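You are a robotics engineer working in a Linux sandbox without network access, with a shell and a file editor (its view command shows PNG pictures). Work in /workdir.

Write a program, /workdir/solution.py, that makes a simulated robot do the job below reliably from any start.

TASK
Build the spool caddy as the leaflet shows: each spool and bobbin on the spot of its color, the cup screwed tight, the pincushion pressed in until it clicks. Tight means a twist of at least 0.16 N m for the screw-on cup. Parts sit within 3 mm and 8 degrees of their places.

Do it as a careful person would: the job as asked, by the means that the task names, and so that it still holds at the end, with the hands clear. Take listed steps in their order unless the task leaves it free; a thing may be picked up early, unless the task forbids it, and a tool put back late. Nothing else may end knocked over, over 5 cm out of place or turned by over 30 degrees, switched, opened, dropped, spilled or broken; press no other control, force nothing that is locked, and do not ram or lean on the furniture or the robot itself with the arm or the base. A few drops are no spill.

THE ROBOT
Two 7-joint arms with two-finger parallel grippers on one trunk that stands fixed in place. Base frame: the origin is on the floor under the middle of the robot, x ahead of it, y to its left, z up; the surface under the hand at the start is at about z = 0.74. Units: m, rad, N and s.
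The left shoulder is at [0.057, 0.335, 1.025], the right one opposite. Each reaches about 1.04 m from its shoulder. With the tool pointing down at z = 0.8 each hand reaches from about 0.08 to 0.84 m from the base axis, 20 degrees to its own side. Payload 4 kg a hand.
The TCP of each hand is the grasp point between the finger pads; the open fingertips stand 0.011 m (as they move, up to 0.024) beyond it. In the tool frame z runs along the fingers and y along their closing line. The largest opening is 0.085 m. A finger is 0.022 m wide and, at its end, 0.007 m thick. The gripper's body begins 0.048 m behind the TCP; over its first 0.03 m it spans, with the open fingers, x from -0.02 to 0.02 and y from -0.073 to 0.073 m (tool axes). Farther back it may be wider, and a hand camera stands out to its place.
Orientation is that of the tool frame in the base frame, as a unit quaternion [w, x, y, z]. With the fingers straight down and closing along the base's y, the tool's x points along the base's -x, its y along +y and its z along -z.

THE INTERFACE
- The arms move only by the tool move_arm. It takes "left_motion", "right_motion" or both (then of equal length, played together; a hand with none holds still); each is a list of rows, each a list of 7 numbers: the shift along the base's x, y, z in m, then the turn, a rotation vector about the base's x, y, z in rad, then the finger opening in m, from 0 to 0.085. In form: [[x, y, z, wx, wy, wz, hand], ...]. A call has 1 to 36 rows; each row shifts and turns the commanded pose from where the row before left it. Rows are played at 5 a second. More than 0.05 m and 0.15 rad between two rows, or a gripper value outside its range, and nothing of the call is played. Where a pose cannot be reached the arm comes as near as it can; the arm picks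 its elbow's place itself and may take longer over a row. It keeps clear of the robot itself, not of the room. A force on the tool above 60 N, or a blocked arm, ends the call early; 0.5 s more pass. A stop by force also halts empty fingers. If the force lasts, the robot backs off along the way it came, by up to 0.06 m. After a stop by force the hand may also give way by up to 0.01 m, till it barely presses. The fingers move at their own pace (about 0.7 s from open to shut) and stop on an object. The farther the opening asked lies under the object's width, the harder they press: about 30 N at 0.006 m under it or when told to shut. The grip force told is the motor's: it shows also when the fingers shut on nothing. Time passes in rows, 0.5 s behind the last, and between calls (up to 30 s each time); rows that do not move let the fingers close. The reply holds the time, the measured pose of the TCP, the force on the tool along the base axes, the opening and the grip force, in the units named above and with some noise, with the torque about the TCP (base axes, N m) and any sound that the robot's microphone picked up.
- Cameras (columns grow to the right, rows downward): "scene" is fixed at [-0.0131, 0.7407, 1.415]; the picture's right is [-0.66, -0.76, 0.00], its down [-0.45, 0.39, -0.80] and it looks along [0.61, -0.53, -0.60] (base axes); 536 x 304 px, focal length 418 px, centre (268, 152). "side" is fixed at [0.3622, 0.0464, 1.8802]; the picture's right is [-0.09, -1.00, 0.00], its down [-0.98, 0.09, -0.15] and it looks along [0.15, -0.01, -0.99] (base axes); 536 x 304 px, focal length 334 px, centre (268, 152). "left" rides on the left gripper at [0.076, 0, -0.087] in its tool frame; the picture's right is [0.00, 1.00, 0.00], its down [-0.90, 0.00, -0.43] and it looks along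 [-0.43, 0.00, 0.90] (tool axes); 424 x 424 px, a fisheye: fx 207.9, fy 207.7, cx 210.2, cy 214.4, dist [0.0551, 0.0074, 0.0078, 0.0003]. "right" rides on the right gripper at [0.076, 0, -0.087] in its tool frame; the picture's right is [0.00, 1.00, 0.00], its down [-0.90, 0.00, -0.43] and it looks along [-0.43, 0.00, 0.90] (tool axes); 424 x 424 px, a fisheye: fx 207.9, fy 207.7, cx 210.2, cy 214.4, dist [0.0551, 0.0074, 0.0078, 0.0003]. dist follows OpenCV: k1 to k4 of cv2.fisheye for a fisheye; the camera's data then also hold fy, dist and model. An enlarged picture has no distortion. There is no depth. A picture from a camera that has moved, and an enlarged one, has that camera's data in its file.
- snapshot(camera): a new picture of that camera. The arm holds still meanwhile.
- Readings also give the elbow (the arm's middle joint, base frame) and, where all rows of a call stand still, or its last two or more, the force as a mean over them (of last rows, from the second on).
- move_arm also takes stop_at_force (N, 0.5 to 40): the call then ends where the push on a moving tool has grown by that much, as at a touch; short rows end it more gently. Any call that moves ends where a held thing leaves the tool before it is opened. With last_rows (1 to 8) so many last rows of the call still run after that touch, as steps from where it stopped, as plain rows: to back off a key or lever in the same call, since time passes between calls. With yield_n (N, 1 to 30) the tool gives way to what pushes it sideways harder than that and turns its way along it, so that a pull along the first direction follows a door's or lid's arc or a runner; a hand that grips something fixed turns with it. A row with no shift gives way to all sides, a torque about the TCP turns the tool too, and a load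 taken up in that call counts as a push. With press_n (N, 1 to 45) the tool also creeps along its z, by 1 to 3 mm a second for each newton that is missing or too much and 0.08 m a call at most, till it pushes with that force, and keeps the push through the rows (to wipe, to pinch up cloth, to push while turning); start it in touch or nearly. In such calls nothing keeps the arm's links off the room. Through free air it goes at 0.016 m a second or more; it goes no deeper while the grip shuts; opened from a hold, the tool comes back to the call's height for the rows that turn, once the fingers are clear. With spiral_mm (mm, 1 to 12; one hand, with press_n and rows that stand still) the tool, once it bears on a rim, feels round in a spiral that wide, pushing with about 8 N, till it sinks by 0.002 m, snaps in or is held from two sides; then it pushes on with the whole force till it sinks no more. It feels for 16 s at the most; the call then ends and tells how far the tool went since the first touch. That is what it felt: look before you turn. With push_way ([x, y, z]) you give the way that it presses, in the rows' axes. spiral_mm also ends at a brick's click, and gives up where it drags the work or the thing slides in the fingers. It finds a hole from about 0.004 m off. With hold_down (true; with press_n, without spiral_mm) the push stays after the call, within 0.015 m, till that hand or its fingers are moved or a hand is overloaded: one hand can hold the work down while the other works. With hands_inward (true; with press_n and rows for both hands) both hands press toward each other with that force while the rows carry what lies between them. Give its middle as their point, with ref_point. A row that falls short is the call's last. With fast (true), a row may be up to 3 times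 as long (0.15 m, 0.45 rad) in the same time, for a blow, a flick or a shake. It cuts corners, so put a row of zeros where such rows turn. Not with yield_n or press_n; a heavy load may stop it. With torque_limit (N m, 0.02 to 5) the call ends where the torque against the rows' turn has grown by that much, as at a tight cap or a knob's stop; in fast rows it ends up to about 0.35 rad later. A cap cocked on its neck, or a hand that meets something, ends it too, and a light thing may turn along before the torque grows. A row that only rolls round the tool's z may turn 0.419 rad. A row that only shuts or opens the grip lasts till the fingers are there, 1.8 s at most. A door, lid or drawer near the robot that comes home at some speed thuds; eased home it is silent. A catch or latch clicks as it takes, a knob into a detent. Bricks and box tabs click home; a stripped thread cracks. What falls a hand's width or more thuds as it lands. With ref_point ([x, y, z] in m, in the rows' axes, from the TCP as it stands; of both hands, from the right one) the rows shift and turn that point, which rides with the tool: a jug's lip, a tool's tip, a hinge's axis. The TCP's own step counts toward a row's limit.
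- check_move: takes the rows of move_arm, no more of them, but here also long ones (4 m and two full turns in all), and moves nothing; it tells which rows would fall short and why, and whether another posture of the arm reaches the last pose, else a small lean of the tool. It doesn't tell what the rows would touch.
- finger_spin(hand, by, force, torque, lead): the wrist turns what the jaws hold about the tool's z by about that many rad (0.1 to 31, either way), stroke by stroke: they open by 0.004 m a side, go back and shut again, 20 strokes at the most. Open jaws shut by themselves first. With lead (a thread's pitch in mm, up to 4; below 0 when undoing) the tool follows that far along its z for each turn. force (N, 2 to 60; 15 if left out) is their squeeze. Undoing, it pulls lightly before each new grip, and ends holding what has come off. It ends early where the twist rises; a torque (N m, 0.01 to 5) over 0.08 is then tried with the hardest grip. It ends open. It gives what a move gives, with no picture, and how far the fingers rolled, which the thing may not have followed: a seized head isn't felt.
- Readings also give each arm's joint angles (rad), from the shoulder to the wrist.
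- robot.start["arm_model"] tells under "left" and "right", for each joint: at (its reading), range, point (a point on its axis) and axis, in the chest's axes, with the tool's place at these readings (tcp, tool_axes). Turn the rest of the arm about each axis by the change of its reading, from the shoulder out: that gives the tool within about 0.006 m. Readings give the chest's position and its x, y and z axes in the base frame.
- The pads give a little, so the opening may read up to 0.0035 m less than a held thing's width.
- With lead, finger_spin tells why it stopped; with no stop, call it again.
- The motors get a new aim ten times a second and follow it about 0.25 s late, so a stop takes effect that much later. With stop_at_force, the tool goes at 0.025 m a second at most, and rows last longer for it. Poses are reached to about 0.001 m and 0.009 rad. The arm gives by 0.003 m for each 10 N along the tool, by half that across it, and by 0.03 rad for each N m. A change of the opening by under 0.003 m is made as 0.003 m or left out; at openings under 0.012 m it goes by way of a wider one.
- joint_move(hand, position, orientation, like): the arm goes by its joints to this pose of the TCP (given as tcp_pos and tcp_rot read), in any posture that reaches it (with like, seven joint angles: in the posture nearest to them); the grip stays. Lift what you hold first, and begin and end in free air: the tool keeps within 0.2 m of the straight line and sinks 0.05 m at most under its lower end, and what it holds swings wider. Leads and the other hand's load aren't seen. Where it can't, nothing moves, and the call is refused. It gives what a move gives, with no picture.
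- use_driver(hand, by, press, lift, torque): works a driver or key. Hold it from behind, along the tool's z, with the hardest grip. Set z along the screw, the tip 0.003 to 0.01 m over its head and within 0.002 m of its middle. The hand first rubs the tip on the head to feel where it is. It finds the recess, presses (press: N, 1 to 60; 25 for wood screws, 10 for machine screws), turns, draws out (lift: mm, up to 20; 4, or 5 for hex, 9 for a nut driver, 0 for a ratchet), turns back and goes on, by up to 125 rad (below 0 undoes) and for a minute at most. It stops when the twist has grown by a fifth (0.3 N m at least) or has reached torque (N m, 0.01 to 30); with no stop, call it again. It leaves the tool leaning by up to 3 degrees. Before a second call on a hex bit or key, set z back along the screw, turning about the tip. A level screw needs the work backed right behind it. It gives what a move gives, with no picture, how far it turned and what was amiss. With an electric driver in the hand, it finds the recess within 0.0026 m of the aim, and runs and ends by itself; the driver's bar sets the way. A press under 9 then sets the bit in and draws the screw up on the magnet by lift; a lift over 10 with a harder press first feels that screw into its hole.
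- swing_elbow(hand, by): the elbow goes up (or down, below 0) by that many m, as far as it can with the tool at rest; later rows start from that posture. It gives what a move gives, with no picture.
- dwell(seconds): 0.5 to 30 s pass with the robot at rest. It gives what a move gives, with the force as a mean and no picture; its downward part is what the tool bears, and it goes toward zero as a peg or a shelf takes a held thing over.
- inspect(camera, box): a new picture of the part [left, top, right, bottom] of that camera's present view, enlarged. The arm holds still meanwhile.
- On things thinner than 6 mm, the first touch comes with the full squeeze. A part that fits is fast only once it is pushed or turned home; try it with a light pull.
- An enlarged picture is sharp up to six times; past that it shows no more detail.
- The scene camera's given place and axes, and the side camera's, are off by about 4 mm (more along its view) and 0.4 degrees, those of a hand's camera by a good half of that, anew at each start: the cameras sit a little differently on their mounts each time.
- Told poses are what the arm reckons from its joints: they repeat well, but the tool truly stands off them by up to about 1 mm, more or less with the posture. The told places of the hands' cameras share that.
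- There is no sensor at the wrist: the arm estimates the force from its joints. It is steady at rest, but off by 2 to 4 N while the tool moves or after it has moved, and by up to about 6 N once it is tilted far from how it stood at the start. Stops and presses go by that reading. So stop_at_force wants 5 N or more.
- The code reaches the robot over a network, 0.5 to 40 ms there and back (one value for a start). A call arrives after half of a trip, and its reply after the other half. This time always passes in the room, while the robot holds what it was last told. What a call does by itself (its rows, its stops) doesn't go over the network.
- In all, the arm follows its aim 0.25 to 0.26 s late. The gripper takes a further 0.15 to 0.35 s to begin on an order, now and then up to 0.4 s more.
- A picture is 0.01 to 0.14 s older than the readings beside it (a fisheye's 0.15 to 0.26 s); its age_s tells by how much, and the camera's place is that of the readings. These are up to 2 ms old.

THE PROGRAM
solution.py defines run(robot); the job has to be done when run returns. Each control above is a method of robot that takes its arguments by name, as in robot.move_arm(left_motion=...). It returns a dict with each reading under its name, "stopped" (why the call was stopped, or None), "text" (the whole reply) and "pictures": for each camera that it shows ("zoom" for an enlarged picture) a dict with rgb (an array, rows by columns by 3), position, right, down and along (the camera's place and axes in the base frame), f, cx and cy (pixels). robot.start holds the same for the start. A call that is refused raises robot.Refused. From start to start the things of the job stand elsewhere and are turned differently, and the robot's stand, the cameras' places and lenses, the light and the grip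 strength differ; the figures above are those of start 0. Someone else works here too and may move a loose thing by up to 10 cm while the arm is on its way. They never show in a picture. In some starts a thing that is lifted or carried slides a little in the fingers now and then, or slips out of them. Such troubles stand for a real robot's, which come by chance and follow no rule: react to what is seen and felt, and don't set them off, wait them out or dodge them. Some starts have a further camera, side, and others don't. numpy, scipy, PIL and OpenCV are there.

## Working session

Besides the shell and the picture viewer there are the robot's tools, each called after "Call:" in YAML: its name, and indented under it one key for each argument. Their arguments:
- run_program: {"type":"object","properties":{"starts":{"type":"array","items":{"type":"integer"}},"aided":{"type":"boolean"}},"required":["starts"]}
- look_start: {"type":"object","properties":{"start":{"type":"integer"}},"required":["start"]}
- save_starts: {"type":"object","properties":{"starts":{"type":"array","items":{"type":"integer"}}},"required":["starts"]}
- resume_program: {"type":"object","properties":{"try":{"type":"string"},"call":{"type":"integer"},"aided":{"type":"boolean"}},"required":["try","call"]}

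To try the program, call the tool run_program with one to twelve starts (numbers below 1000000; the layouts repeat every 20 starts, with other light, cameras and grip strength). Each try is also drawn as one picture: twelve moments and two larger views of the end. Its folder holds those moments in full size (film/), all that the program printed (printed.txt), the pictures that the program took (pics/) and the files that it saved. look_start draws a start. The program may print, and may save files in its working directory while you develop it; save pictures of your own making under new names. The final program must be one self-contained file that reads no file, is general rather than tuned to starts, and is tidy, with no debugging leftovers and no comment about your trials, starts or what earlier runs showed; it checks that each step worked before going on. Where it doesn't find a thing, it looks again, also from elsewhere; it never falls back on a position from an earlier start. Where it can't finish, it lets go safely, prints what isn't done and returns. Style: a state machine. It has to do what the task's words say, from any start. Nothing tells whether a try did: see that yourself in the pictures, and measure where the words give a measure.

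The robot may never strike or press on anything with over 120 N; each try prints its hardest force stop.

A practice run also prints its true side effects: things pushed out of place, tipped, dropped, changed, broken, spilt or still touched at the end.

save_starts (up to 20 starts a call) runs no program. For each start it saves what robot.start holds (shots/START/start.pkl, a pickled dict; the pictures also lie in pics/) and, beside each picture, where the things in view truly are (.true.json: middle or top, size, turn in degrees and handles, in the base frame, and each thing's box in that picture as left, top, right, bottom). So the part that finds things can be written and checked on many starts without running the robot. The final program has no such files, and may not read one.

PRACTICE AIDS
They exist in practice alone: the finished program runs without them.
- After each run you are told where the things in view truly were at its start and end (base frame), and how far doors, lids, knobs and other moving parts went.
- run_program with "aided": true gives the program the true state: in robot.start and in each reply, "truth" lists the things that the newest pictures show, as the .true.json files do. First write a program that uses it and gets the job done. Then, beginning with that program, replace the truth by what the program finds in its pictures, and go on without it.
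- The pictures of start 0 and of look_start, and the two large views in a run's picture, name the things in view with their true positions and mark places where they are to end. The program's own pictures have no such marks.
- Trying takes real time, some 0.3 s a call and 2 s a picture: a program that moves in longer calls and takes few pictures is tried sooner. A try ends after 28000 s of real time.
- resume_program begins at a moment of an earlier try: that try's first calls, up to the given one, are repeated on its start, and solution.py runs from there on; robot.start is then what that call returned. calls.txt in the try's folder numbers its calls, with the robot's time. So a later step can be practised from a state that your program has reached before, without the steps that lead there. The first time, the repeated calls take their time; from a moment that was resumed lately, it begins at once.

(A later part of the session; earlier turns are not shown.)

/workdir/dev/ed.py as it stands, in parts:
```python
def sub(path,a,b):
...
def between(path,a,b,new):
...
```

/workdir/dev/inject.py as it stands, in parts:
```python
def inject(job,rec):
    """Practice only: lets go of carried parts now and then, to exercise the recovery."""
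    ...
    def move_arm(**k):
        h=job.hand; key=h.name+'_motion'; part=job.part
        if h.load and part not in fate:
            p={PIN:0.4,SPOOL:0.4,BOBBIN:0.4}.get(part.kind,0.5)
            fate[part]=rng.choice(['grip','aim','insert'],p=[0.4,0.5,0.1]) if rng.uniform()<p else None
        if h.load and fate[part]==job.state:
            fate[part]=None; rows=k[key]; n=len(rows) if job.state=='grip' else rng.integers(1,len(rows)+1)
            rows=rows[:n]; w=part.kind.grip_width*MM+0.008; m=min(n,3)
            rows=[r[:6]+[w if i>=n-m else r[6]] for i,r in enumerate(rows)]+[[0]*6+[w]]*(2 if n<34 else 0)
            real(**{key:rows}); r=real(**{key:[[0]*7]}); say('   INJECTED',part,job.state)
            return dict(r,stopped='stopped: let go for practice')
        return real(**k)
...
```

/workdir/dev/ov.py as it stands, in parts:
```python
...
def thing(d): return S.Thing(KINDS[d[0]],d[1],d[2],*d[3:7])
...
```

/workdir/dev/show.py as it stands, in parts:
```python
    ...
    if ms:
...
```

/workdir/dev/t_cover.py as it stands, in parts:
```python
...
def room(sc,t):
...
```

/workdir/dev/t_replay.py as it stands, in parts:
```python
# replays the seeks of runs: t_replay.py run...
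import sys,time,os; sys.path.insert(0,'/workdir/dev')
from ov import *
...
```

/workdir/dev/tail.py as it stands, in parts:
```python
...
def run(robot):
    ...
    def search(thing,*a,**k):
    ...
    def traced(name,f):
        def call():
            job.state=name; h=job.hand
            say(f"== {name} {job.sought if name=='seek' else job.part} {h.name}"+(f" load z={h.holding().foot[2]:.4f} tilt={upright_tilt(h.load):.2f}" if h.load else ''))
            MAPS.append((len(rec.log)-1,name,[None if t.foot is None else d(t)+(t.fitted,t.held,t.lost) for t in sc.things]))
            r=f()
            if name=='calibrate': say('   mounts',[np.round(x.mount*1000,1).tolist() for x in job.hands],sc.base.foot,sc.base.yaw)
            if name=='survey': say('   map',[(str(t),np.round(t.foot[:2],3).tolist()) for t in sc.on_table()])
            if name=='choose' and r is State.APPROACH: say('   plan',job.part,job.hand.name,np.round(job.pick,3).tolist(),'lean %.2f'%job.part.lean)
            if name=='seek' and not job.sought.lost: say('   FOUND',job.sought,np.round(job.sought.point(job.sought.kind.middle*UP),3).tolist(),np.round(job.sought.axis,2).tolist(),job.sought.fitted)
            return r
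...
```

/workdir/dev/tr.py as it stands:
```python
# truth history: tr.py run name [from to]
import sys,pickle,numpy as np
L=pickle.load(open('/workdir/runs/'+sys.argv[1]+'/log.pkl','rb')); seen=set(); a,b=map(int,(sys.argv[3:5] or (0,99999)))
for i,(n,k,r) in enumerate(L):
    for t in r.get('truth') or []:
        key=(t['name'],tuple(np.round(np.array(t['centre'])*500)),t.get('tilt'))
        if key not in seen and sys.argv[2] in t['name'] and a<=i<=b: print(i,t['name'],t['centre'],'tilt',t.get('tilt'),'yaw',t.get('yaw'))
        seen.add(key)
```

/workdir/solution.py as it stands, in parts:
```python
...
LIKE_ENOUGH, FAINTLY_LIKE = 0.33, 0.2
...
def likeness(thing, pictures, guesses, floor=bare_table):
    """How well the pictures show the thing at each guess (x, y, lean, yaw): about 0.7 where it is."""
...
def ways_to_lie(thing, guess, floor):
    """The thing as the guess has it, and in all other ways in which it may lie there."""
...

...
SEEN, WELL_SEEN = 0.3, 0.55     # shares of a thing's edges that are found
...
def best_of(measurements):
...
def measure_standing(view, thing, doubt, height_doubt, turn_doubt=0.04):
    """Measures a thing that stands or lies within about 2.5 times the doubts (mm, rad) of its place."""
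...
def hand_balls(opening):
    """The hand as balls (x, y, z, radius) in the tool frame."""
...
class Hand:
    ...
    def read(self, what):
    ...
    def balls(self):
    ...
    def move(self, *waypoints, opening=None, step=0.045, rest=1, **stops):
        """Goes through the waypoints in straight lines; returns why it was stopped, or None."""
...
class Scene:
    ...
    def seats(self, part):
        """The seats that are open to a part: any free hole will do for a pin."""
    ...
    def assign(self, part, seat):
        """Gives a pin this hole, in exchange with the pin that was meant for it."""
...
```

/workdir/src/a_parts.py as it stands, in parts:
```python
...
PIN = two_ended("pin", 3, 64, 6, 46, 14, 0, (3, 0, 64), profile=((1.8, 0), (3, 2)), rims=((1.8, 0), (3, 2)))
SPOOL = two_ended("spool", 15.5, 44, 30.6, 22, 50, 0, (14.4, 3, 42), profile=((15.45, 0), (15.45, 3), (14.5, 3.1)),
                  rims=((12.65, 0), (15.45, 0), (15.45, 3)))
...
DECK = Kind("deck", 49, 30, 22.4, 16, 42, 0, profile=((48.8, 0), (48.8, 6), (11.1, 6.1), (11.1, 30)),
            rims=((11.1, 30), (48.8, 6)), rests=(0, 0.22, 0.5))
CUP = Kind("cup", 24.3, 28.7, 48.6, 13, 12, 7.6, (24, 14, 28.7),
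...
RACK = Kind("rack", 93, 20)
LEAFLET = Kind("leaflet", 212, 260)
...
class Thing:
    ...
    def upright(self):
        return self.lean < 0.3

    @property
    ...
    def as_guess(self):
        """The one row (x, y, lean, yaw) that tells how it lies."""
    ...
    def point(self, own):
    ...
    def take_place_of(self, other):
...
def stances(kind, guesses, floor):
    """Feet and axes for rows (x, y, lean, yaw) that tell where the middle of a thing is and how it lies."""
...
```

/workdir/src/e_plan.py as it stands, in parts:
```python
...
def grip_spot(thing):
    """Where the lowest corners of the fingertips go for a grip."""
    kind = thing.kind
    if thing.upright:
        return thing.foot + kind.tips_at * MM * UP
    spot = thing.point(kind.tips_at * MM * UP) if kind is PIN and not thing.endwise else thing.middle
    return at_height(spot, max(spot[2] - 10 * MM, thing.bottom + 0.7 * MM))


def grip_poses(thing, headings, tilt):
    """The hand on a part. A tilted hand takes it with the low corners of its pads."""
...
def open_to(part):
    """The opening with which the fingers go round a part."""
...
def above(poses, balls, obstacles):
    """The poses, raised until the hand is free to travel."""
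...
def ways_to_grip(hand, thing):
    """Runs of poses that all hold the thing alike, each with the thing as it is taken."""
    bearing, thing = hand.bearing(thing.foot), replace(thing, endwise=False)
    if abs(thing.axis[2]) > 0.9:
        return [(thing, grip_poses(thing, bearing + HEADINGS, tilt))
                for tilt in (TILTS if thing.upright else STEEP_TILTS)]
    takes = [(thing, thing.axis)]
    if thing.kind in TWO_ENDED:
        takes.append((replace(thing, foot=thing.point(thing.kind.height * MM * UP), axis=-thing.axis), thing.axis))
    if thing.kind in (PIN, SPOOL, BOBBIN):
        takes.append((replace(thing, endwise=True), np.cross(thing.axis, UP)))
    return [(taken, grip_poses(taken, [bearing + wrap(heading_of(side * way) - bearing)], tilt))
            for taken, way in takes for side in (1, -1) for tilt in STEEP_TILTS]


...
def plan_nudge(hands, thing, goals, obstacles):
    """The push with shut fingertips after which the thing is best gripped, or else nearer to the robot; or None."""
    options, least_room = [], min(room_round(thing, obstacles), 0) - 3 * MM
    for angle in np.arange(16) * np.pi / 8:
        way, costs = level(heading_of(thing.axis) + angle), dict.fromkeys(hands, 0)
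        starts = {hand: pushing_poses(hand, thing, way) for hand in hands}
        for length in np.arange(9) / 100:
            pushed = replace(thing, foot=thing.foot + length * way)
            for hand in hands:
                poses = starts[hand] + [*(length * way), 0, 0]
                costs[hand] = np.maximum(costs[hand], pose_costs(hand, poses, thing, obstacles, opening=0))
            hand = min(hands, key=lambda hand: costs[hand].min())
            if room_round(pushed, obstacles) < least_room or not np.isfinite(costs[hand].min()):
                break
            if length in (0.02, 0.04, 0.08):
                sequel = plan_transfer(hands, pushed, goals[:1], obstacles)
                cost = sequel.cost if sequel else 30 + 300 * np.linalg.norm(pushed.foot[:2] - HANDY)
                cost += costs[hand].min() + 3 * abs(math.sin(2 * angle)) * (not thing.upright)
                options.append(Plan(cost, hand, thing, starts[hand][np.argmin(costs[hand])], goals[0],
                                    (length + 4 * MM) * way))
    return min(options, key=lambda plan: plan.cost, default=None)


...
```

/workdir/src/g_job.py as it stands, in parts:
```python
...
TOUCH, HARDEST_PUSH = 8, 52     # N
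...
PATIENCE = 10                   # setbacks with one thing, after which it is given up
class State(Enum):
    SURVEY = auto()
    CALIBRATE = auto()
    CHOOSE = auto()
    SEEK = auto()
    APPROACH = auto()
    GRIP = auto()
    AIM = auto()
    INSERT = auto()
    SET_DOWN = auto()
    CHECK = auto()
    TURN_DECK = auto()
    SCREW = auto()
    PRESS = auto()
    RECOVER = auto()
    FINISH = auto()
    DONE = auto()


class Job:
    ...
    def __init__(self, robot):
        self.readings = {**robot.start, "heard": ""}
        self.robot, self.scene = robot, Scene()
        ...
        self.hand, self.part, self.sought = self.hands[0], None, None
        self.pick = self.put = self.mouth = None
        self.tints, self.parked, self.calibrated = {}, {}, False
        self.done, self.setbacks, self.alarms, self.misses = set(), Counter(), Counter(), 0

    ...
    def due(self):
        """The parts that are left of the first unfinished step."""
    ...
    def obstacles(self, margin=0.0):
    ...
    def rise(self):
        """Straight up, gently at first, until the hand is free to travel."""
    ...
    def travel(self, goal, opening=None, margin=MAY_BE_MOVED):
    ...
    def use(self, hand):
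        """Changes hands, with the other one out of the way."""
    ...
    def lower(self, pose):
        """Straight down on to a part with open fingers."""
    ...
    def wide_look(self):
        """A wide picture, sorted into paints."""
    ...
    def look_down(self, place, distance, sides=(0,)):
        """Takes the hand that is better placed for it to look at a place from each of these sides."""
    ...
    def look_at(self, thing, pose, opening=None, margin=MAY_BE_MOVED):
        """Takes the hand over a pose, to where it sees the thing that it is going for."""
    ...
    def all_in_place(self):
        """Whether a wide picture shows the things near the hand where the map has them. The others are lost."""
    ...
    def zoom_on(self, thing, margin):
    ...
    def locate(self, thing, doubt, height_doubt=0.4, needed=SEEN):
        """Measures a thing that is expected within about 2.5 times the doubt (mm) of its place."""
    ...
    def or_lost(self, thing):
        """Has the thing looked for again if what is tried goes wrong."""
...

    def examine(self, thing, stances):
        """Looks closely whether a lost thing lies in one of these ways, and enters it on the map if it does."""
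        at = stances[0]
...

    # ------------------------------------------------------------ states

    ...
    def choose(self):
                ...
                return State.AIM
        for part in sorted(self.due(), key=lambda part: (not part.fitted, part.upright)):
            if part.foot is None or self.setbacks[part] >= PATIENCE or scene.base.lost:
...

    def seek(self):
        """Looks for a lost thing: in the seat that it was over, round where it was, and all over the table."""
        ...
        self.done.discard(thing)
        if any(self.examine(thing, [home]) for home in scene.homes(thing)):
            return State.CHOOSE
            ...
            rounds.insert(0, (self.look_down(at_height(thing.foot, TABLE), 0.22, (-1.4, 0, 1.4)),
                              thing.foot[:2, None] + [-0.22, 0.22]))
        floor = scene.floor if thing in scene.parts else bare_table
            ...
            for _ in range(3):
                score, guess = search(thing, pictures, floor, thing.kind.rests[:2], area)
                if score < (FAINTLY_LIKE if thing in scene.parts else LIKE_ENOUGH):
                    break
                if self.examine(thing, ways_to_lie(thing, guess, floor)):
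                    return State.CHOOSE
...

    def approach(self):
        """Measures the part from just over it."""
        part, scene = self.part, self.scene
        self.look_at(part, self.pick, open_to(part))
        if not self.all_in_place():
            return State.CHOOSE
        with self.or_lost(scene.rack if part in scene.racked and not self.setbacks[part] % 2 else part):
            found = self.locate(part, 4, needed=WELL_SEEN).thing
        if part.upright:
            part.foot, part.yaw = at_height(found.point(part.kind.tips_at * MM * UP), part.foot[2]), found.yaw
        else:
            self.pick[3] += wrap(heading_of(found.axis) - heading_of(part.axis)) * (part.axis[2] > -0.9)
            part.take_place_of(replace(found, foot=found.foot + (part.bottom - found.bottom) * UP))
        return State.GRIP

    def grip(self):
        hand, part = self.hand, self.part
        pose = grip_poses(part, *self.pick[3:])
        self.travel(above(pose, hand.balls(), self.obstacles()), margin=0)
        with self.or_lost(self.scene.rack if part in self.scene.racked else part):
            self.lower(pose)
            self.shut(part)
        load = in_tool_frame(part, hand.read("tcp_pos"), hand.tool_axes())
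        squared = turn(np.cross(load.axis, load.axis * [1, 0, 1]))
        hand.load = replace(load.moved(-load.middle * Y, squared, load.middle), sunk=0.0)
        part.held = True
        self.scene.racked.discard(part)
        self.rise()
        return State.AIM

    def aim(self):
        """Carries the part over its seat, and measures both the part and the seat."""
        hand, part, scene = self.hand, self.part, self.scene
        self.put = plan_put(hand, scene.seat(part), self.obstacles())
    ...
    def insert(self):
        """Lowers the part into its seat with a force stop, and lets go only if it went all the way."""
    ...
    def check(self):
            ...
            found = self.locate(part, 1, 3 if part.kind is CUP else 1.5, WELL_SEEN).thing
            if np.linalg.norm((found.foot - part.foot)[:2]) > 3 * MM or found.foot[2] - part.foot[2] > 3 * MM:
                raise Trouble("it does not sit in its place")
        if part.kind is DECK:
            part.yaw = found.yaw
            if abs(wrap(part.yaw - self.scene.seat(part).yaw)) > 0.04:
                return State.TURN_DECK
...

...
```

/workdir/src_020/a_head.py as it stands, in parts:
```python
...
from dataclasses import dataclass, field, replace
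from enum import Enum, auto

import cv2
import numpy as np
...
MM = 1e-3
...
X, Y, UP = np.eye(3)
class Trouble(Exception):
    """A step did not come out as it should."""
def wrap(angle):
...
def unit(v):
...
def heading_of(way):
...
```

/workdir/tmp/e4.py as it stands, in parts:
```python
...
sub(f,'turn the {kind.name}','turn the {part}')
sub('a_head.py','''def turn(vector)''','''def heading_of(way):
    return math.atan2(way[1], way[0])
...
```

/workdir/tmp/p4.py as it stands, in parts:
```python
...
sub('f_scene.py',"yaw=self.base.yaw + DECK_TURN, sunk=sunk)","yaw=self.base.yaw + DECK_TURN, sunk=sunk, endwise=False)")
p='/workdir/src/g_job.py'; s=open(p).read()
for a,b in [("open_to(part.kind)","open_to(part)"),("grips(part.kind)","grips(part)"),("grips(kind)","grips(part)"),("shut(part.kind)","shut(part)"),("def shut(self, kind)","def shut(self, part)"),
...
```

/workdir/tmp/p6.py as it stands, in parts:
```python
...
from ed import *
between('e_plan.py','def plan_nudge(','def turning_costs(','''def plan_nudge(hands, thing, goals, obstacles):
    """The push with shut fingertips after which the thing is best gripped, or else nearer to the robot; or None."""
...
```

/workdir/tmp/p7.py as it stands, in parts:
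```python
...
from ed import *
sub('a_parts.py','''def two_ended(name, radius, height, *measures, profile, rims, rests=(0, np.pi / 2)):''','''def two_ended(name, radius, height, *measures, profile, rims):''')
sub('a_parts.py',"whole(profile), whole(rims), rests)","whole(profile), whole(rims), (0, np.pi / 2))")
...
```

View /workdir/tmp/a.png

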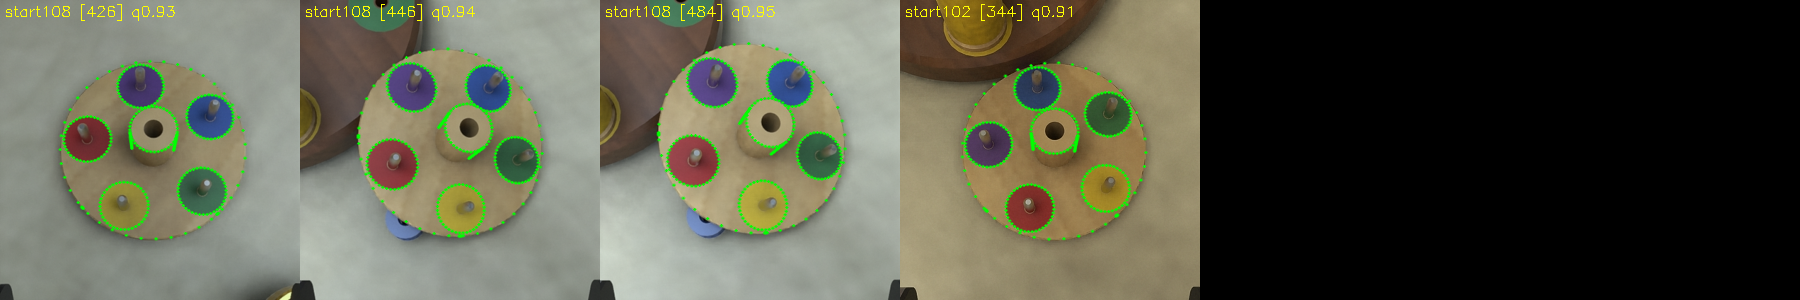

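```bash
cd /workdir && cat > tmp/p9.py <<'EOF'
import sys,re; sys.path.insert(0,'/workdir/dev')
from ed import *
sub('a_parts.py',"rests=(0, 0.22, 0.5))","rests=(0, 0.2, 0.4))")
sub('a_parts.py','''        return self.lean < 0.3
''','''        return self.lean < 0.5

    @property
    def plumb(self):
        """Whether it is alike from all sides: it stands on its foot or on its head."""
        return abs(self.axis[2]) > 0.98
''')
sub('e_plan.py',"        return thing.foot + kind.tips_at * MM * UP\n","        return thing.point(kind.tips_at * MM * UP)\n")
sub('e_plan.py',"    if abs(thing.axis[2]) > 0.9:\n","    if thing.plumb:\n")
sub('e_plan.py',"* (not thing.upright)\n","* (not thing.plumb)\n")
G='g_job.py'
sub(G,"    SEEK = auto()\n","    SEEK = auto()\n    NUDGE = auto()\n")
sub(G,"        self.pick = self.put = self.mouth = None\n","        self.plan = self.put = self.mouth = None\n")
between(G,"    def examine(self","    # ------------------------------------------------------------ states",'''    def examine(self, thing, stances, doubt, pictures=()):
        """Looks closely whether a lost thing lies in one of these ways, and enters it on the map if it does."""
        at = stances[0]
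        if thing.kind not in (LEAFLET, RACK):
            next(self.look_down(at.middle, 0.07 + at.kind.radius * MM))
            view = self.zoom_on(at, (12 + at.kind.height / 4) * MM)
            rough = best_of(measure_standing(view, stance, doubt, 0.4, 0.1) for stance in stances)
            best = best_of([rough, measure_standing(view, rough.thing, doubt / 2, 0.4)])
            at = best.thing
            if best.quality < WELL_SEEN or (pictures and not self.has_its_colours(at, pictures)):
                return False
        self.scene.found(thing, at)
        return True

    def has_its_colours(self, thing, pictures):
        return likeness(thing, pictures, thing.as_guess(), lambda _: np.array([thing.bottom + thing.sunk])) > FAINTLY_LIKE

''')
between(G,"        for part in sorted(self.due()","    def seek(self)",'''        parts = [part for part in self.due()
                 if part.foot is not None and self.setbacks[part] < PATIENCE and not scene.base.lost]
        for part, planner in sorted(product(parts, (plan_transfer, plan_nudge)),
                                    key=lambda pair: (not pair[0].fitted, pair[0].upright, pair[1] is plan_nudge)):
            self.plan = plan = planner(self.hands, part, scene.seats(part), scene.obstacles(part))
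            if plan:
                self.part, self.put, self.misses = part, plan.pick, 0
                part.take_place_of(plan.stance)
                scene.assign(part, plan.goal)
                self.use(plan.hand)
                return State.CHECK if part.fitted else State.APPROACH
        return State.FINISH

''')
sub(G,"self.examine(thing, [home]) for","self.examine(thing, [home], 1.5) for")
sub(G,"thing.foot[:2, None] + [-0.22, 0.22]","thing.foot[:2, None] + [-0.3, 0.3]")
sub(G,"search(thing, pictures, floor, thing.kind.rests[:2], area)","search(thing, pictures, floor, thing.kind.rests[:2 if thing.kind.bulk else 1], area)")
sub(G,"self.examine(thing, ways_to_lie(thing, guess, floor)):","self.examine(thing, ways_to_lie(thing, guess, floor), 5, pictures):")
between(G,"    def approach(self):","        self.travel(above(pose, hand.balls(), self.obstacles()), margin=0)\n        with self.or_lost(self.scene.rack",'''    def approach(self):
        """Measures the part from just over it."""
        part, scene, pick = self.part, self.scene, self.plan.pick
        self.look_at(part, pick, open_to(part))
        if not self.all_in_place():
            return State.CHOOSE
        with self.or_lost(scene.rack if part in scene.racked and not self.setbacks[part] % 2 else part):
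            found = self.locate(part, 4, needed=WELL_SEEN).thing
        if part.sunk:
            found = replace(found, foot=grip_spot(found) - PIN.tips_at * MM * UP, axis=UP)
        pick[:2] += (found.middle - part.middle)[:2]
        pick[3] += 0 if part.plumb else wrap(heading_of(found.axis) - heading_of(part.axis))
        part.take_place_of(replace(found, foot=found.foot + (part.bottom - found.bottom) * UP))
        return State.GRIP if self.plan.push is None else State.NUDGE

    def nudge(self):
        """Pushes a part that cannot be gripped where it lies to where it has more room."""
        hand, part, start = self.hand, self.part, self.plan.pick
        self.travel(above(start, hand_balls(0), self.obstacles()), opening=0, margin=0)
        part.lost = True
        self.lower(start)
        push = np.array([*self.plan.push, 0, 0])
        hand.move(start + push, stop_at_force=TOUCH)
        part.foot = part.foot + (hand.pose - start)[:3]
        hand.move(hand.pose - 5 * MM * unit(push))
        self.setbacks[part] += 1
        self.rise()
        return State.CHOOSE

    def grip(self):
        hand, part = self.hand, self.part
        pose = grip_poses(part, *self.plan.pick[3:])
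''')
sub(G,'''            if np.linalg.norm((found.foot - part.foot)[:2]) > 3 * MM or found.foot[2] - part.foot[2] > 3 * MM:
                raise Trouble("it does not sit in its place")
''','''            if np.linalg.norm((found.foot - part.foot)[:2]) > 3 * MM or found.foot[2] - part.foot[2] > 3 * MM:
                raise Trouble("it does not sit in its place")
            if part.kind is DECK and not self.has_its_colours(found, [self.wide_look()]):
                raise Trouble("its colours are not where they were thought to be")
''')
sub('a_head.py',"from enum import Enum, auto\n","from enum import Enum, auto\nfrom itertools import product\n")
s=open('/workdir/dev/tail.py').read()
s=s.replace("np.round(job.pick,3).tolist(),'lean %.2f'%job.part.lean)","np.round(job.plan.pick,3).tolist(),'lean %.2f'%job.part.lean,'endwise'*job.part.endwise,'' if job.plan.push is None else job.plan.push.round(3))")
open('/workdir/dev/tail.py','w').write(s)
s=open('/workdir/dev/inject.py').read()
s=s.replace("w=part.kind.grip_width*MM+0.008","w=part.width+0.008").replace("0.4}.get(part.kind,0.5)","0.5}.get(part.kind,0.7)").replace("PIN:0.4,SPOOL:0.4","PIN:0.5,SPOOL:0.5").replace("p=[0.4,0.5,0.1]","p=[0.2,0.75,0.05]")
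open('/workdir/dev/inject.py','w').write(s)
EOF
python3 tmp/p9.py && ./build.sh inject && python3 -m pyflakes solution.py 2>/dev/null | head; grep -n "self.pick" src/*.py
```

```text
(no output)
```

Call:
run_program:
  starts: [110,107,113,104]
  aided: true

```text
start 110: the program ran to its end; ended at 1482 s after 787 calls; force stops 0; side effects: none; picture: runs/022_start110/film.png
truly, at the start (base frame, m): caddy base middle [0.725, 0.009, 0.815], turned -175.0 degrees; spool pin middle [0.584, 0.263, 0.778], turned -107.0 degrees; quilting spool middle [0.589, 0.364, 0.762], turned 152.0 degrees; plastic bobbin middle [0.479, -0.153, 0.746], turned -84.0 degrees; spool pin middle [0.574, 0.229, 0.778], turned -107.0 degrees; quilting spool middle [0.687, 0.369, 0.762], turned 106.0 degrees; plastic bobbin middle [0.678, -0.375, 0.746], turned -11.0 degrees; spool pin middle [0.563, 0.194, 0.778], turned -107.0 degrees; quilting spool middle [0.67, 0.297, 0.762], turned -110.0 degrees; plastic bobbin middle [0.921, -0.328, 0.746], turned -95.0 degrees; spool pin middle [0.553, 0.16, 0.778], turned -107.0 degrees; quilting spool middle [0.727, 0.203, 0.762], turned 1.0 degrees; plastic bobbin middle [0.507, -0.333, 0.746], turned 10.0 degrees; spool pin middle [0.543, 0.125, 0.778], turned -107.0 degrees; quilting spool middle [0.552, 0.047, 0.762], turned 114.0 degrees; plastic bobbin middle [0.777, -0.376, 0.746], turned -17.0 degrees
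truly, at the end (base frame, m): caddy base middle [0.726, 0.009, 0.815], turned -176.0 degrees; spool pin middle [0.79, 0.036, 0.78], turned -27.0 degrees; quilting spool middle [0.72, 0.079, 0.784], turned 126.0 degrees; plastic bobbin middle [0.704, 0.036, 0.859], turned -153.0 degrees; quilting spool middle [0.659, 0.025, 0.784], turned 107.0 degrees; plastic bobbin middle [0.694, -0.004, 0.859], turned 148.0 degrees; quilting spool middle [0.69, -0.05, 0.784], turned -67.0 degrees; plastic bobbin middle [0.728, -0.025, 0.859], turned -45.0 degrees; spool pin middle [0.689, -0.05, 0.78], turned -137.0 degrees; quilting spool middle [0.771, -0.043, 0.784], turned 29.0 degrees; plastic bobbin middle [0.76, 0.002, 0.859], turned 135.0 degrees; quilting spool middle [0.79, 0.036, 0.784], turned 133.0 degrees; plastic bobbin middle [0.745, 0.04, 0.859], turned -7.0 degrees; turned column middle [0.726, 0.009, 0.804], turned 62.0 degrees; bobbin deck middle [0.726, 0.01, 0.862], turned -176.0 degrees; screw-on cup middle [0.726, 0.009, 0.892], turned -22.0 degrees
aim (pin): the right arm stopped: let go for practice
grip (pin): the right arm stopped: let go for practice
aim (pin): the left arm stopped: let go for practice
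aim (pin): the left arm stopped: let go for practice
grip (red spool): the fingers did not close on the red spool
aim (red spool): the left arm stopped: let go for practice
aim (yellow spool): the left arm stopped: let go for practice
grip (green spool): the left arm stopped: let go for practice
aim (purple spool): the left arm stopped: let go for practice
aim (column): the right arm stopped: let go for practice
grip (deck): the right arm stopped: let go for practice
aim (yellow bobbin): the right arm stopped: let go for practice
grip (blue bobbin): the right arm stopped: let go for practice
aim (pincushion): the left arm stopped: let go for practice
The caddy is built.

start 107: the program ran to its end; ended at 1429 s after 745 calls; force stops 0; side effects: none; picture: runs/022_start107/film.png
truly, at the start (base frame, m): caddy base middle [0.713, 0.08, 0.815], turned -95.0 degrees; spool pin middle [0.753, 0.42, 0.778], turned -126.0 degrees; quilting spool middle [0.73, 0.493, 0.762], turned -33.0 degrees; plastic bobbin middle [0.596, -0.381, 0.746], turned 141.0 degrees; spool pin middle [0.732, 0.391, 0.778], turned -126.0 degrees; quilting spool middle [0.665, 0.498, 0.762], turned 152.0 degrees; plastic bobbin middle [0.909, -0.284, 0.746], turned -37.0 degrees; spool pin middle [0.71, 0.362, 0.778], turned -126.0 degrees; quilting spool middle [0.577, 0.0, 0.762], turned 124.0 degrees; plastic bobbin middle [0.598, -0.249, 0.746], turned -11.0 degrees; spool pin middle [0.689, 0.333, 0.778], turned -126.0 degrees; quilting spool middle [0.869, 0.437, 0.762], turned 147.0 degrees; plastic bobbin middle [0.473, -0.028, 0.746], turned 86.0 degrees; spool pin middle [0.668, 0.304, 0.778], turned -126.0 degrees; quilting spool middle [0.513,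 0.459, 0.762], turned -19.0 degrees; plastic bobbin middle [0.54, -0.299, 0.746], turned -111.0 degrees
truly, at the end (base frame, m): caddy base middle [0.715, 0.08, 0.815], turned -95.0 degrees; spool pin middle [0.767, 0.035, 0.78], turned -109.0 degrees; quilting spool middle [0.646, 0.086, 0.784], turned -20.0 degrees; plastic bobbin middle [0.685, 0.063, 0.859], turned 82.0 degrees; quilting spool middle [0.689, 0.016, 0.784], turned -157.0 degrees; plastic bobbin middle [0.722, 0.046, 0.859], turned 0.0 degrees; spool pin middle [0.688, 0.016, 0.78], turned -164.0 degrees; quilting spool middle [0.768, 0.035, 0.784], turned 65.0 degrees; plastic bobbin middle [0.75, 0.076, 0.859], turned 2.0 degrees; spool pin middle [0.699, 0.147, 0.78], turned -178.0 degrees; quilting spool middle [0.775, 0.116, 0.784], turned -95.0 degrees; plastic bobbin middle [0.73, 0.112, 0.859], turned 64.0 degrees; quilting spool middle [0.7, 0.148, 0.784], turned -125.0 degrees; plastic bobbin middle [0.69, 0.104, 0.859], turned -11.0 degrees; turned column middle [0.715, 0.08, 0.804], turned 67.0 degrees; bobbin deck middle [0.715, 0.08, 0.862], turned -98.0 degrees
grip (pin): the left arm stopped: let go for practice
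aim (pin): the left arm stopped: let go for practice
aim (blue spool): the left arm stopped: let go for practice
aim (purple spool): the left arm stopped: let go for practice
grip (column): the left arm stopped: let go for practice
grip (deck): the right arm stopped: let go for practice
aim (green bobbin): the left arm stopped: let go for practice
aim (purple bobbin): the left arm stopped: let go for practice
grip (cup): the right arm stopped: let go for practice
approach (cup): the cup does not show where it was expected
screw (cup): it binds before it is down
aim (pincushion): the left arm stopped: let go for practice
The caddy is built.

start 113: the program ran to its end; ended at 1020 s after 550 calls; force stops 0; side effects: none; picture: runs/022_start113/film.png
truly, at the start (base frame, m): caddy base middle [0.475, -0.041, 0.815], turned -71.0 degrees; spool pin middle [0.528, 0.275, 0.778], turned -86.0 degrees; quilting spool middle [0.615, 0.291, 0.762], turned 133.0 degrees; plastic bobbin middle [0.557, -0.251, 0.746], turned 119.0 degrees; spool pin middle [0.53, 0.239, 0.778], turned -86.0 degrees; quilting spool middle [0.797, 0.399, 0.762], turned -157.0 degrees; plastic bobbin middle [0.637, -0.012, 0.746], turned -41.0 degrees; spool pin middle [0.533, 0.203, 0.778], turned -86.0 degrees; quilting spool middle [0.692, -0.017, 0.762], turned -95.0 degrees; plastic bobbin middle [0.855, -0.347, 0.746], turned 51.0 degrees; spool pin middle [0.535, 0.167, 0.778], turned -86.0 degrees; quilting spool middle [0.721, 0.249, 0.762], turned 30.0 degrees; plastic bobbin middle [0.401, -0.282, 0.746], turned -37.0 degrees; spool pin middle [0.537, 0.131, 0.778], turned -86.0 degrees; quilting spool middle [0.658, 0.222, 0.762], turned 95.0 degrees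; plastic bobbin middle [0.611, -0.298, 0.746], turned 169.0 degrees
truly, at the end (base frame, m): caddy base middle [0.475, -0.041, 0.815], turned -71.0 degrees; quilting spool middle [0.408, -0.063, 0.784], turned -148.0 degrees; plastic bobbin middle [0.557, -0.251, 0.746], turned 119.0 degrees; quilting spool middle [0.475, -0.11, 0.784], turned -126.0 degrees; plastic bobbin middle [0.637, -0.012, 0.746], turned -41.0 degrees; quilting spool middle [0.542, -0.062, 0.784], turned 13.0 degrees; plastic bobbin middle [0.855, -0.347, 0.746], turned 51.0 degrees; quilting spool middle [0.515, 0.015, 0.784], turned 31.0 degrees; plastic bobbin middle [0.401, -0.282, 0.746], turned -37.0 degrees; quilting spool middle [0.434, 0.014, 0.784], turned -31.0 degrees; plastic bobbin middle [0.611, -0.298, 0.746], turned 169.0 degrees; turned column middle [0.475, -0.041, 0.804], turned 4.0 degrees; bobbin deck middle [0.372, -0.186, 0.755], turned -50.0 degrees; screw-on cup middle [0.773, -0.442, 0.754], turned 113.0 degrees; caddy pincushion middle [0.633, 0.132, 0.759], turned -132.0 degrees; pin block middle [0.532, 0.203, 0.751], turned -86.0 degrees
aim (pin): the left arm stopped: let go for practice
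aim (pin): the left arm stopped: let go for practice
aim (pin): the left arm stopped: let go for practice
aim (red spool): the left arm stopped: let go for practice
aim (red spool): the pin does not show where it was expected
insert (purple spool): the left arm stopped: let go for practice
aim (purple spool): the pin does not show where it was expected
aim (column): the right arm stopped: let go for practice
aim (deck): the right arm stopped: let go for practice
The deck is nowhere to be seen.
The deck is nowhere to be seen.
Not done: deck, red bobbin, yellow bobbin, green bobbin, blue bobbin, purple bobbin, cup, pincushion

start 104: the program ran to its end; ended at 1352 s after 722 calls; force stops 0; side effects: none; picture: runs/022_start104/film.png
truly, at the start (base frame, m): caddy base middle [0.683, 0.141, 0.815], turned 92.0 degrees; spool pin middle [0.54, 0.362, 0.778], turned -112.0 degrees; quilting spool middle [0.639, 0.353, 0.762], turned 41.0 degrees; plastic bobbin middle [0.662, -0.231, 0.746], turned 175.0 degrees; spool pin middle [0.527, 0.328, 0.778], turned -112.0 degrees; quilting spool middle [0.696, 0.456, 0.762], turned -2.0 degrees; plastic bobbin middle [0.757, -0.056, 0.746], turned 57.0 degrees; spool pin middle [0.513, 0.295, 0.778], turned -112.0 degrees; quilting spool middle [0.51, 0.522, 0.762], turned 111.0 degrees; plastic bobbin middle [0.5, 0.104, 0.746], turned -54.0 degrees; spool pin middle [0.499, 0.262, 0.778], turned -112.0 degrees; quilting spool middle [0.724, 0.523, 0.762], turned 93.0 degrees; plastic bobbin middle [0.581, -0.227, 0.746], turned -135.0 degrees; spool pin middle [0.485, 0.229, 0.778], turned -112.0 degrees; quilting spool middle [0.734, 0.32, 0.762], turned -28.0 degrees; plastic bobbin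 middle [0.438, 0.064, 0.746], turned 4.0 degrees
truly, at the end (base frame, m): caddy base middle [0.683, 0.141, 0.815], turned 92.0 degrees; spool pin middle [0.752, 0.143, 0.78], turned -10.0 degrees; quilting spool middle [0.752, 0.143, 0.784], turned 98.0 degrees; plastic bobbin middle [0.71, 0.162, 0.859], turned -107.0 degrees; quilting spool middle [0.703, 0.207, 0.784], turned 1.0 degrees; plastic bobbin middle [0.671, 0.173, 0.859], turned 33.0 degrees; quilting spool middle [0.625, 0.179, 0.784], turned 94.0 degrees; plastic bobbin middle [0.649, 0.139, 0.859], turned -14.0 degrees; quilting spool middle [0.628, 0.097, 0.784], turned 89.0 degrees; plastic bobbin middle [0.674, 0.107, 0.859], turned -96.0 degrees; quilting spool middle [0.707, 0.076, 0.784], turned -33.0 degrees; plastic bobbin middle [0.713, 0.122, 0.859], turned 108.0 degrees; turned column middle [0.683, 0.141, 0.804], turned -37.0 degrees; bobbin deck middle [0.683, 0.141, 0.862], turned 93.0 degrees; screw-on cup middle [0.683, 0.141, 0.892], turned -44.0 degrees; caddy pincushion middle [0.849, 0.358, 0.766], turned 153.0 degrees
aim (pin): the left arm stopped: let go for practice
aim (pin): the left arm stopped: let go for practice
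aim (pin): the left arm stopped: let go for practice
aim (blue spool): the left arm stopped: let go for practice
grip (column): the right arm stopped: let go for practice
grip (deck): the left arm stopped: let go for practice
grip (blue bobbin): the fingers did not close on the blue bobbin
aim (blue bobbin): the right arm stopped: let go for practice
aim (pincushion): the left arm stopped: let go for practice
approach (pincushion): the pincushion does not show where it was expected
approach (pincushion): the pincushion does not show where it was expected
approach (pincushion): the pincushion does not show where it was expected
approach (pincushion): the pincushion does not show where it was expected
approach (pincushion): the pincushion does not show where it was expected
approach (pincushion): the pincushion does not show where it was expected
approach (pincushion): the pincushion does not show where it was expected
approach (pincushion): the pincushion does not show where it was expected
Not done: pincushion
```

```bash
cd /workdir && cat > dev/around.sh <<'EOF'
#!/bin/sh
# around.sh run pattern before after [nth]
n=$(grep -n "$2" /workdir/runs/$1/log.txt | sed -n "${5:-1}p" | cut -d: -f1); sed -n "$((n-$3)),$((n+$4))p" /workdir/runs/$1/log.txt | if [ -n "$MOVES" ]; then cat; else grep -v "move_arm"; fi | sed -E "s/ q\[[^]]*\]//; s/\{'camera': //; s/, 'box.*//; s/move_arm //; s/stopped in row ([0-9]+) \([a-z]+ hand\): /STOP\1 /; s/the force on the tool changed.*/force/; s/; the commanded pose is now.*//; s/stop_at_force/saf/" | cut -c1-170
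EOF
chmod +x dev/around.sh; dev/around.sh 022_start113 "INJECTED deck" 0 45; python3 dev/tr.py 022_start113 deck | tail -2; dev/around.sh 022_start113 "the pin does not show" 6 0;  dev/around.sh 022_start113 "the pin does not show" 6 0 2; dev/around.sh 022_start104 "INJECTED pincushion" 0 60 | awk '!/M pincushion/ || /q=0\.[6-9]/ || ++n%6==0'; python3 dev/tr.py 022_start104 cushion | tail -3; grep -h "plan.*endwise\|plan.*\]$" runs/022*/log.txt
```

```text
   INJECTED deck aim
!! aim (deck): the right arm stopped: let go for practice
== recover deck right load z=0.9163 tilt=-0.00
== choose deck right
== seek deck right
  #485 snapshot 'right'}
  #487 snapshot 'right'}
  #489 snapshot 'right'}
    S deck 0.15 [0.486, -0.007, 0.0, 3.116]
  #491 snapshot 'right'}
  #493 snapshot 'right'}
  #495 snapshot 'right'}
  #498 snapshot 'left'}
  #500 snapshot 'left'}
  #502 snapshot 'left'}
    S deck 0.12 [0.49, -0.006, 0.0, 3.142]
  #504 snapshot 'left'}
  #506 snapshot 'left'}
  #508 snapshot 'left'}
  #511 snapshot 'right'}
  #513 snapshot 'right'}
  #515 snapshot 'right'}
    S deck 0.19 [0.479, -0.053, 0.0, 3.378]
!! The deck is nowhere to be seen.
== choose deck right
== seek deck right
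248 bobbin deck [0.661, -0.206, 0.755] tilt 0 yaw -99.0
498 bobbin deck [0.372, -0.186, 0.755] tilt 180 yaw -50.0
  #213 snapshot 'left'}
  #214 inspect 'left'
    M red spool q=0.85 d=[-0.3, 0.2, 0.7] at=[0.4087, -0.0632, 0.84] ax=[0.005, 0.002, 1.0] dyaw=-0.000
  #215 inspect 'left'
    M pin q=0.21 d=[0.0, 0.1, 0.1] at=[0.409, -0.0631, 0.7481] ax=[-0.031, 0.07, 0.997] dyaw=0.000
!! aim (red spool): the pin does not show where it was expected
  #395 snapshot 'right'}
  #396 inspect 'right'
    M purple spool q=0.83 d=[0.1, 0.3, 0.4] at=[0.4331, 0.0145, 0.8399] ax=[-0.011, 0.034, 0.999] dyaw=0.000
  #397 inspect 'right'
    M pin q=0.27 d=[0.4, 0.3, 0.0] at=[0.4339, 0.0145, 0.748] ax=[0.052, 0.011, 0.999] dyaw=-0.000
!! aim (purple spool): the pin does not show where it was expected
   INJECTED pincushion aim
!! aim (pincushion): the left arm stopped: let go for practice
== recover pincushion left load z=0.9183 tilt=0.55
== choose pincushion left
== seek pincushion left
  #597 snapshot 'left'}
  #599 snapshot 'left'}
  #601 snapshot 'left'}
    S pincushion 0.73 [0.834, 0.343, 1.3, -0.105]
  #603 inspect 'left'
    M pincushion q=0.62 d=[1.6, 12.2, 1.4] at=[0.8454, 0.3725, 0.761] ax=[-0.401, -0.894, 0.2] dyaw=0.079
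    M pincushion q=0.66 d=[1.3, -0.5, 0.1] at=[0.8467, 0.3719, 0.7611] ax=[-0.397, -0.897, 0.194] dyaw=0.004
   FOUND pincushion [0.838, 0.353, 0.765] [-0.4, -0.9, 0.19] False
== choose pincushion left
   plan pincushion left [0.875, 0.402, 0.765, -0.81, 0.75] lean 1.38  [-0.032 -0.03   0.   ]
== approach pincushion left
  #605 snapshot 'left'}
  #606 inspect 'left'
!! approach (pincushion): the pincushion does not show where it was expected
== recover pincushion left
== choose pincushion left
== seek pincushion left
  #609 snapshot 'left'}
  #611 snapshot 'left'}
  #613 snapshot 'left'}
    S pincushion 0.77 [0.833, 0.344, 1.3, -0.13]
  #615 inspect 'left'
    M pincushion q=0.55 d=[6.6, 12.1, -0.1] at=[0.8559, 0.3686, 0.7595] ax=[-0.662, -0.697, 0.274] dyaw=0.155
    M pincushion q=0.66 d=[0.0, -0.1, -0.1] at=[0.856, 0.3685, 0.7582] ax=[-0.594, -0.729, 0.339] dyaw=-0.004
   FOUND pincushion [0.843, 0.353, 0.765] [-0.59, -0.73, 0.34] False
== choose pincushion left
   plan pincushion left [0.79, 0.345, 0.766, -1.077, 0.5] lean 1.22  [0.021 0.011 0.   ]
== approach pincushion left
  #617 snapshot 'left'}
  #618 inspect 'left'
!! approach (pincushion): the pincushion does not show where it was expected
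== recover pincushion left
== choose pincushion left
   plan pincushion left [0.875, 0.402, 0.765, -0.81, 0.75] lean 1.38  [-0.032 -0.03   0.   ]
   plan pincushion left [0.79, 0.345, 0.766, -1.077, 0.5] lean 1.22  [0.021 0.011 0.   ]
   plan pincushion left [0.787, 0.344, 0.766, -1.208, 0.5] lean 1.38  [0.022 0.009 0.   ]
   plan pincushion left [0.787, 0.339, 0.766, -1.11, 0.5] lean 1.41  [0.021 0.011 0.   ]
   plan pincushion left [0.861, 0.408, 0.766, -0.719, 0.5] lean 1.42  [-0.029 -0.033  0.   ]
   plan pincushion left [0.788, 0.338, 0.766, -1.108, 0.5] lean 1.43  [0.021 0.011 0.   ]
   plan pincushion left [0.876, 0.402, 0.765, -0.813, 0.75] lean 1.37  [-0.032 -0.03   0.   ]
   plan pincushion left [0.79, 0.344, 0.766, -1.064, 0.5] lean 1.27  [0.021 0.012 0.   ]
```

```bash
cd /workdir && dev/around.sh 022_start107 "approach (cup)" 22 0 | tail -9;  MOVES=1 dev/around.sh 022_start107 "it binds" 22 8; python3 dev/tr.py 022_start107 "cup" | tail -4
```

```text
    M cup q=0.74 d=[-0.0, 0.0, -0.2] at=[0.7511, -0.2448, 0.7682] ax=[-0.021, -0.006, -1.0] dyaw=-0.001
   FOUND cup [0.751, -0.245, 0.747] [-0.02, -0.01, -1.0] False
== choose cup right
   plan cup right [0.748, -0.24, 0.764, 2.073, -0.6] lean 3.12  
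== approach cup right
  #534 snapshot 'right'}
  #535 inspect 'right'
    M cup q=0.54 d=[0.6, -0.9, 0.3] at=[0.7517, -0.2457, 0.7687] ax=[-0.007, -0.002, -1.0] dyaw=-0.003
!! approach (cup): the cup does not show where it was expected
  #629 l n=3  t=1199.4 p[0.7115, 0.081, 0.9177] F[-2.9, 2.2, 1.4] Tz0.01 op0.0488 g32.1  
  #630 l n=1  t=1200.5 p[0.7125, 0.0802, 0.9191] F[-1.6, 0.1, 1.4] Tz-0.08 op0.0589 g0.2  
  #631 l n=1  t=1202.2 p[0.7124, 0.0809, 0.919] F[-1.1, 0.3, 3.4] Tz0.08 op0.0488 g32.6  
  #632 l n=12 {'torque_limit': 0.3} t=1205.1 p[0.714, 0.0822, 0.9185] F[-1.7, 0.6, 2.1] Tz0.07 op0.0488 g32.9  
  #633 l n=1  t=1206.2 p[0.7139, 0.0822, 0.9174] F[-1.3, 0.1, 0.1] Tz0.0 op0.0589 g0.0  
  #634 l n=20  t=1210.7 p[0.7123, 0.0774, 0.9176] F[0.6, 0.4, 0.4] Tz0.06 op0.0589 g0.0  
  #635 l n=1  t=1212.4 p[0.7118, 0.0779, 0.9178] F[-2.5, 2.5, 1.5] Tz0.06 op0.0488 g32.9  
  #636 l n=20 {'torque_limit': 0.3} t=1216.9 p[0.7141, 0.0837, 0.9171] F[-3.6, 2.4, -1.0] Tz0.25 op0.0488 g32.3  
  #637 l n=1  t=1218.4 p[0.7141, 0.0837, 0.9173] F[-1.0, -0.6, -1.1] Tz0.24 op0.0592 g0.1  
  #638 l n=20  t=1223.0 p[0.7127, 0.0777, 0.917] F[0.2, 0.5, 0.4] Tz0.12 op0.0592 g0.0  
  #639 l n=1  t=1224.6 p[0.7123, 0.0783, 0.9178] F[0.5, 0.9, 0.5] Tz-0.11 op0.0488 g32.9  
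  #640 l n=20 {'torque_limit': 0.3} t=1231.4 p[0.7139, 0.0829, 0.9168] F[-2.9, -0.4, 0.9] Tz0.17 op0.0488 g33.0 STOP20 the torque grew by the amount asked
  #641 l n=3  t=1232.6 p[0.7141, 0.0828, 0.9168] F[-5.7, 1.2, 0.3] Tz0.32 op0.0488 g32.8  
  #642 l n=1  t=1233.7 p[0.7147, 0.0821, 0.9168] F[-1.3, 0.7, 0.4] Tz0.06 op0.0589 g0.1  
  #643 l n=20  t=1238.2 p[0.7125, 0.0776, 0.9171] F[0.4, 1.1, 0.3] Tz-0.03 op0.0589 g0.1  
  #644 l n=1  t=1239.8 p[0.7122, 0.0779, 0.9173] F[0.2, 1.1, 0.2] Tz-0.06 op0.0488 g32.1  
  #645 l n=3  t=1241.0 p[0.7121, 0.078, 0.9173] F[-1.5, -0.6, 1.1] Tz0.1 op0.0488 g32.6  
  #646 l n=1  t=1242.1 p[0.7125, 0.0786, 0.9166] F[0.6, 0.7, 1.4] Tz-0.16 op0.0589 g0.0  
  #647 l n=6  t=1244.0 p[0.7128, 0.0785, 0.9877] F[1.0, 0.8, 1.0] Tz-0.14 op0.0589 g0.0  
  #648 l n=5  t=1245.5 p[0.6384, 0.0041, 0.9869] F[0.5, -0.4, 0.9] Tz0.01 op0.0589 g0.1  
  #649 inspect 'left'
    M cup q=0.89 d=[0.1, -0.1, 0.2] at=[0.7144, 0.0798, 0.8802] ax=[0.0, 0.0, 1.0] dyaw=0.000
!! screw (cup): it binds before it is down
== recover cup left
  #650 l n=2  t=1246.5 p[0.6384, 0.0042, 0.9866] F[0.5, -0.4, 1.0] Tz0.02 op0.0589 g0.0  
== choose cup left
== check cup left
  #651 l n=12  t=1249.7 p[0.7127, 0.0809, 0.9861] F[-1.4, 0.5, -0.4] Tz-0.03 op0.0589 g0.0  
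  #652 inspect 'left'
    M cup q=0.88 d=[0.4, -0.1, -0.1] at=[0.7147, 0.0798, 0.88] ax=[0.0, 0.0, 1.0] dyaw=0.000
== screw cup left
600 screw-on cup [0.714, 0.08, 0.898] tilt 0 yaw 60.0
608 screw-on cup [0.714, 0.08, 0.897] tilt 0 yaw 144.0
688 screw-on cup [0.714, 0.08, 0.892] tilt 0 yaw 78.0
741 screw-on cup [0.715, 0.08, 0.892] tilt 0 yaw 78.0
```

```bash
cd /workdir && python3 dev/show.py 022_start113 213 215 395 397 && cp tmp/a.png tmp/b.png && python3 dev/show.py 022_start104 603 606 615 618 && python3 -c "
import cv2,numpy as np
cv2.imwrite('/workdir/tmp/a.png',np.vstack([cv2.imread('/workdir/tmp/b.png'),cv2.imread('/workdir/tmp/a.png')]))"; for r in 022_start110 022_start104 022_start107 021_start101 021_start105 020_start3; do n=$(grep -n "^== choose cup" runs/$r/log.txt | tail -1 | cut -d: -f1); echo $r; sed -n "$((n-14)),$((n-5))p" runs/$r/log.txt | sed -E 's/.*n=([0-9]+).*Tz([-0-9.]+) op[0-9.]+ g([0-9]+).*\] ?(.{0,5}).*/n\1:\2(g\3)\4/' | tr '\n' ' '; echo; done
```

```text
022_start110
n18:-0.04(g33)  n1:0.1(g0)  n18:-0.23(g0)  n1:-0.26(g32)  n18:-0.62(g32)stopp n3:0.08(g32)  n1:-0.32(g0)  n1:-0.27(g32)  n3:0.31(g32)  n1:-0.28(g0)  
022_start104
n29:0.09(g38)  n1:-0.06(g0)  n29:0.21(g0)  n1:0.2(g38)  n29:-0.01(g39)stopp n3:0.44(g38)  n1:0.02(g0)  n1:0.01(g38)  n3:0.64(g38)  n1:0.16(g0)  
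022_start107
n7:-0.05(g32)  n1:0.08(g0)  n20:0.15(g0)  n1:0.06(g32)  n20:0.27(g32)  n1:0.01(g0)  n20:0.02(g0)  n1:-0.03(g32)  n3:0.09(g32)  n1:-0.19(g0)  
021_start101
n1:-0.06(g0)  n34:0.06(g0)  n1:0.06(g33)  n34:-0.34(g34)stopp n3:0.6(g34)  n1:-0.14(g0)  n33:0.02(g0)  n1:0.01(g34)  n3:0.71(g34)  n1:0.08(g0)  
021_start105
n31:0.03(g27)  n1:0.0(g0)  n31:-0.04(g0)  n1:-0.05(g27)  n31:-0.31(g27)stopp n3:0.31(g27)  n1:-0.13(g0)  n1:-0.09(g27)  n3:0.58(g27)  n1:0.07(g0)  
020_start3
n35:-0.13(g38)  n1:-0.1(g0)  n35:-0.1(g0)  n1:-0.09(g38)  n35:-0.29(g38)stopp n3:0.18(g38)  n1:-0.1(g0)  n1:-0.11(g38)  n3:0.46(g38)  n1:-0.03(g0)  
```

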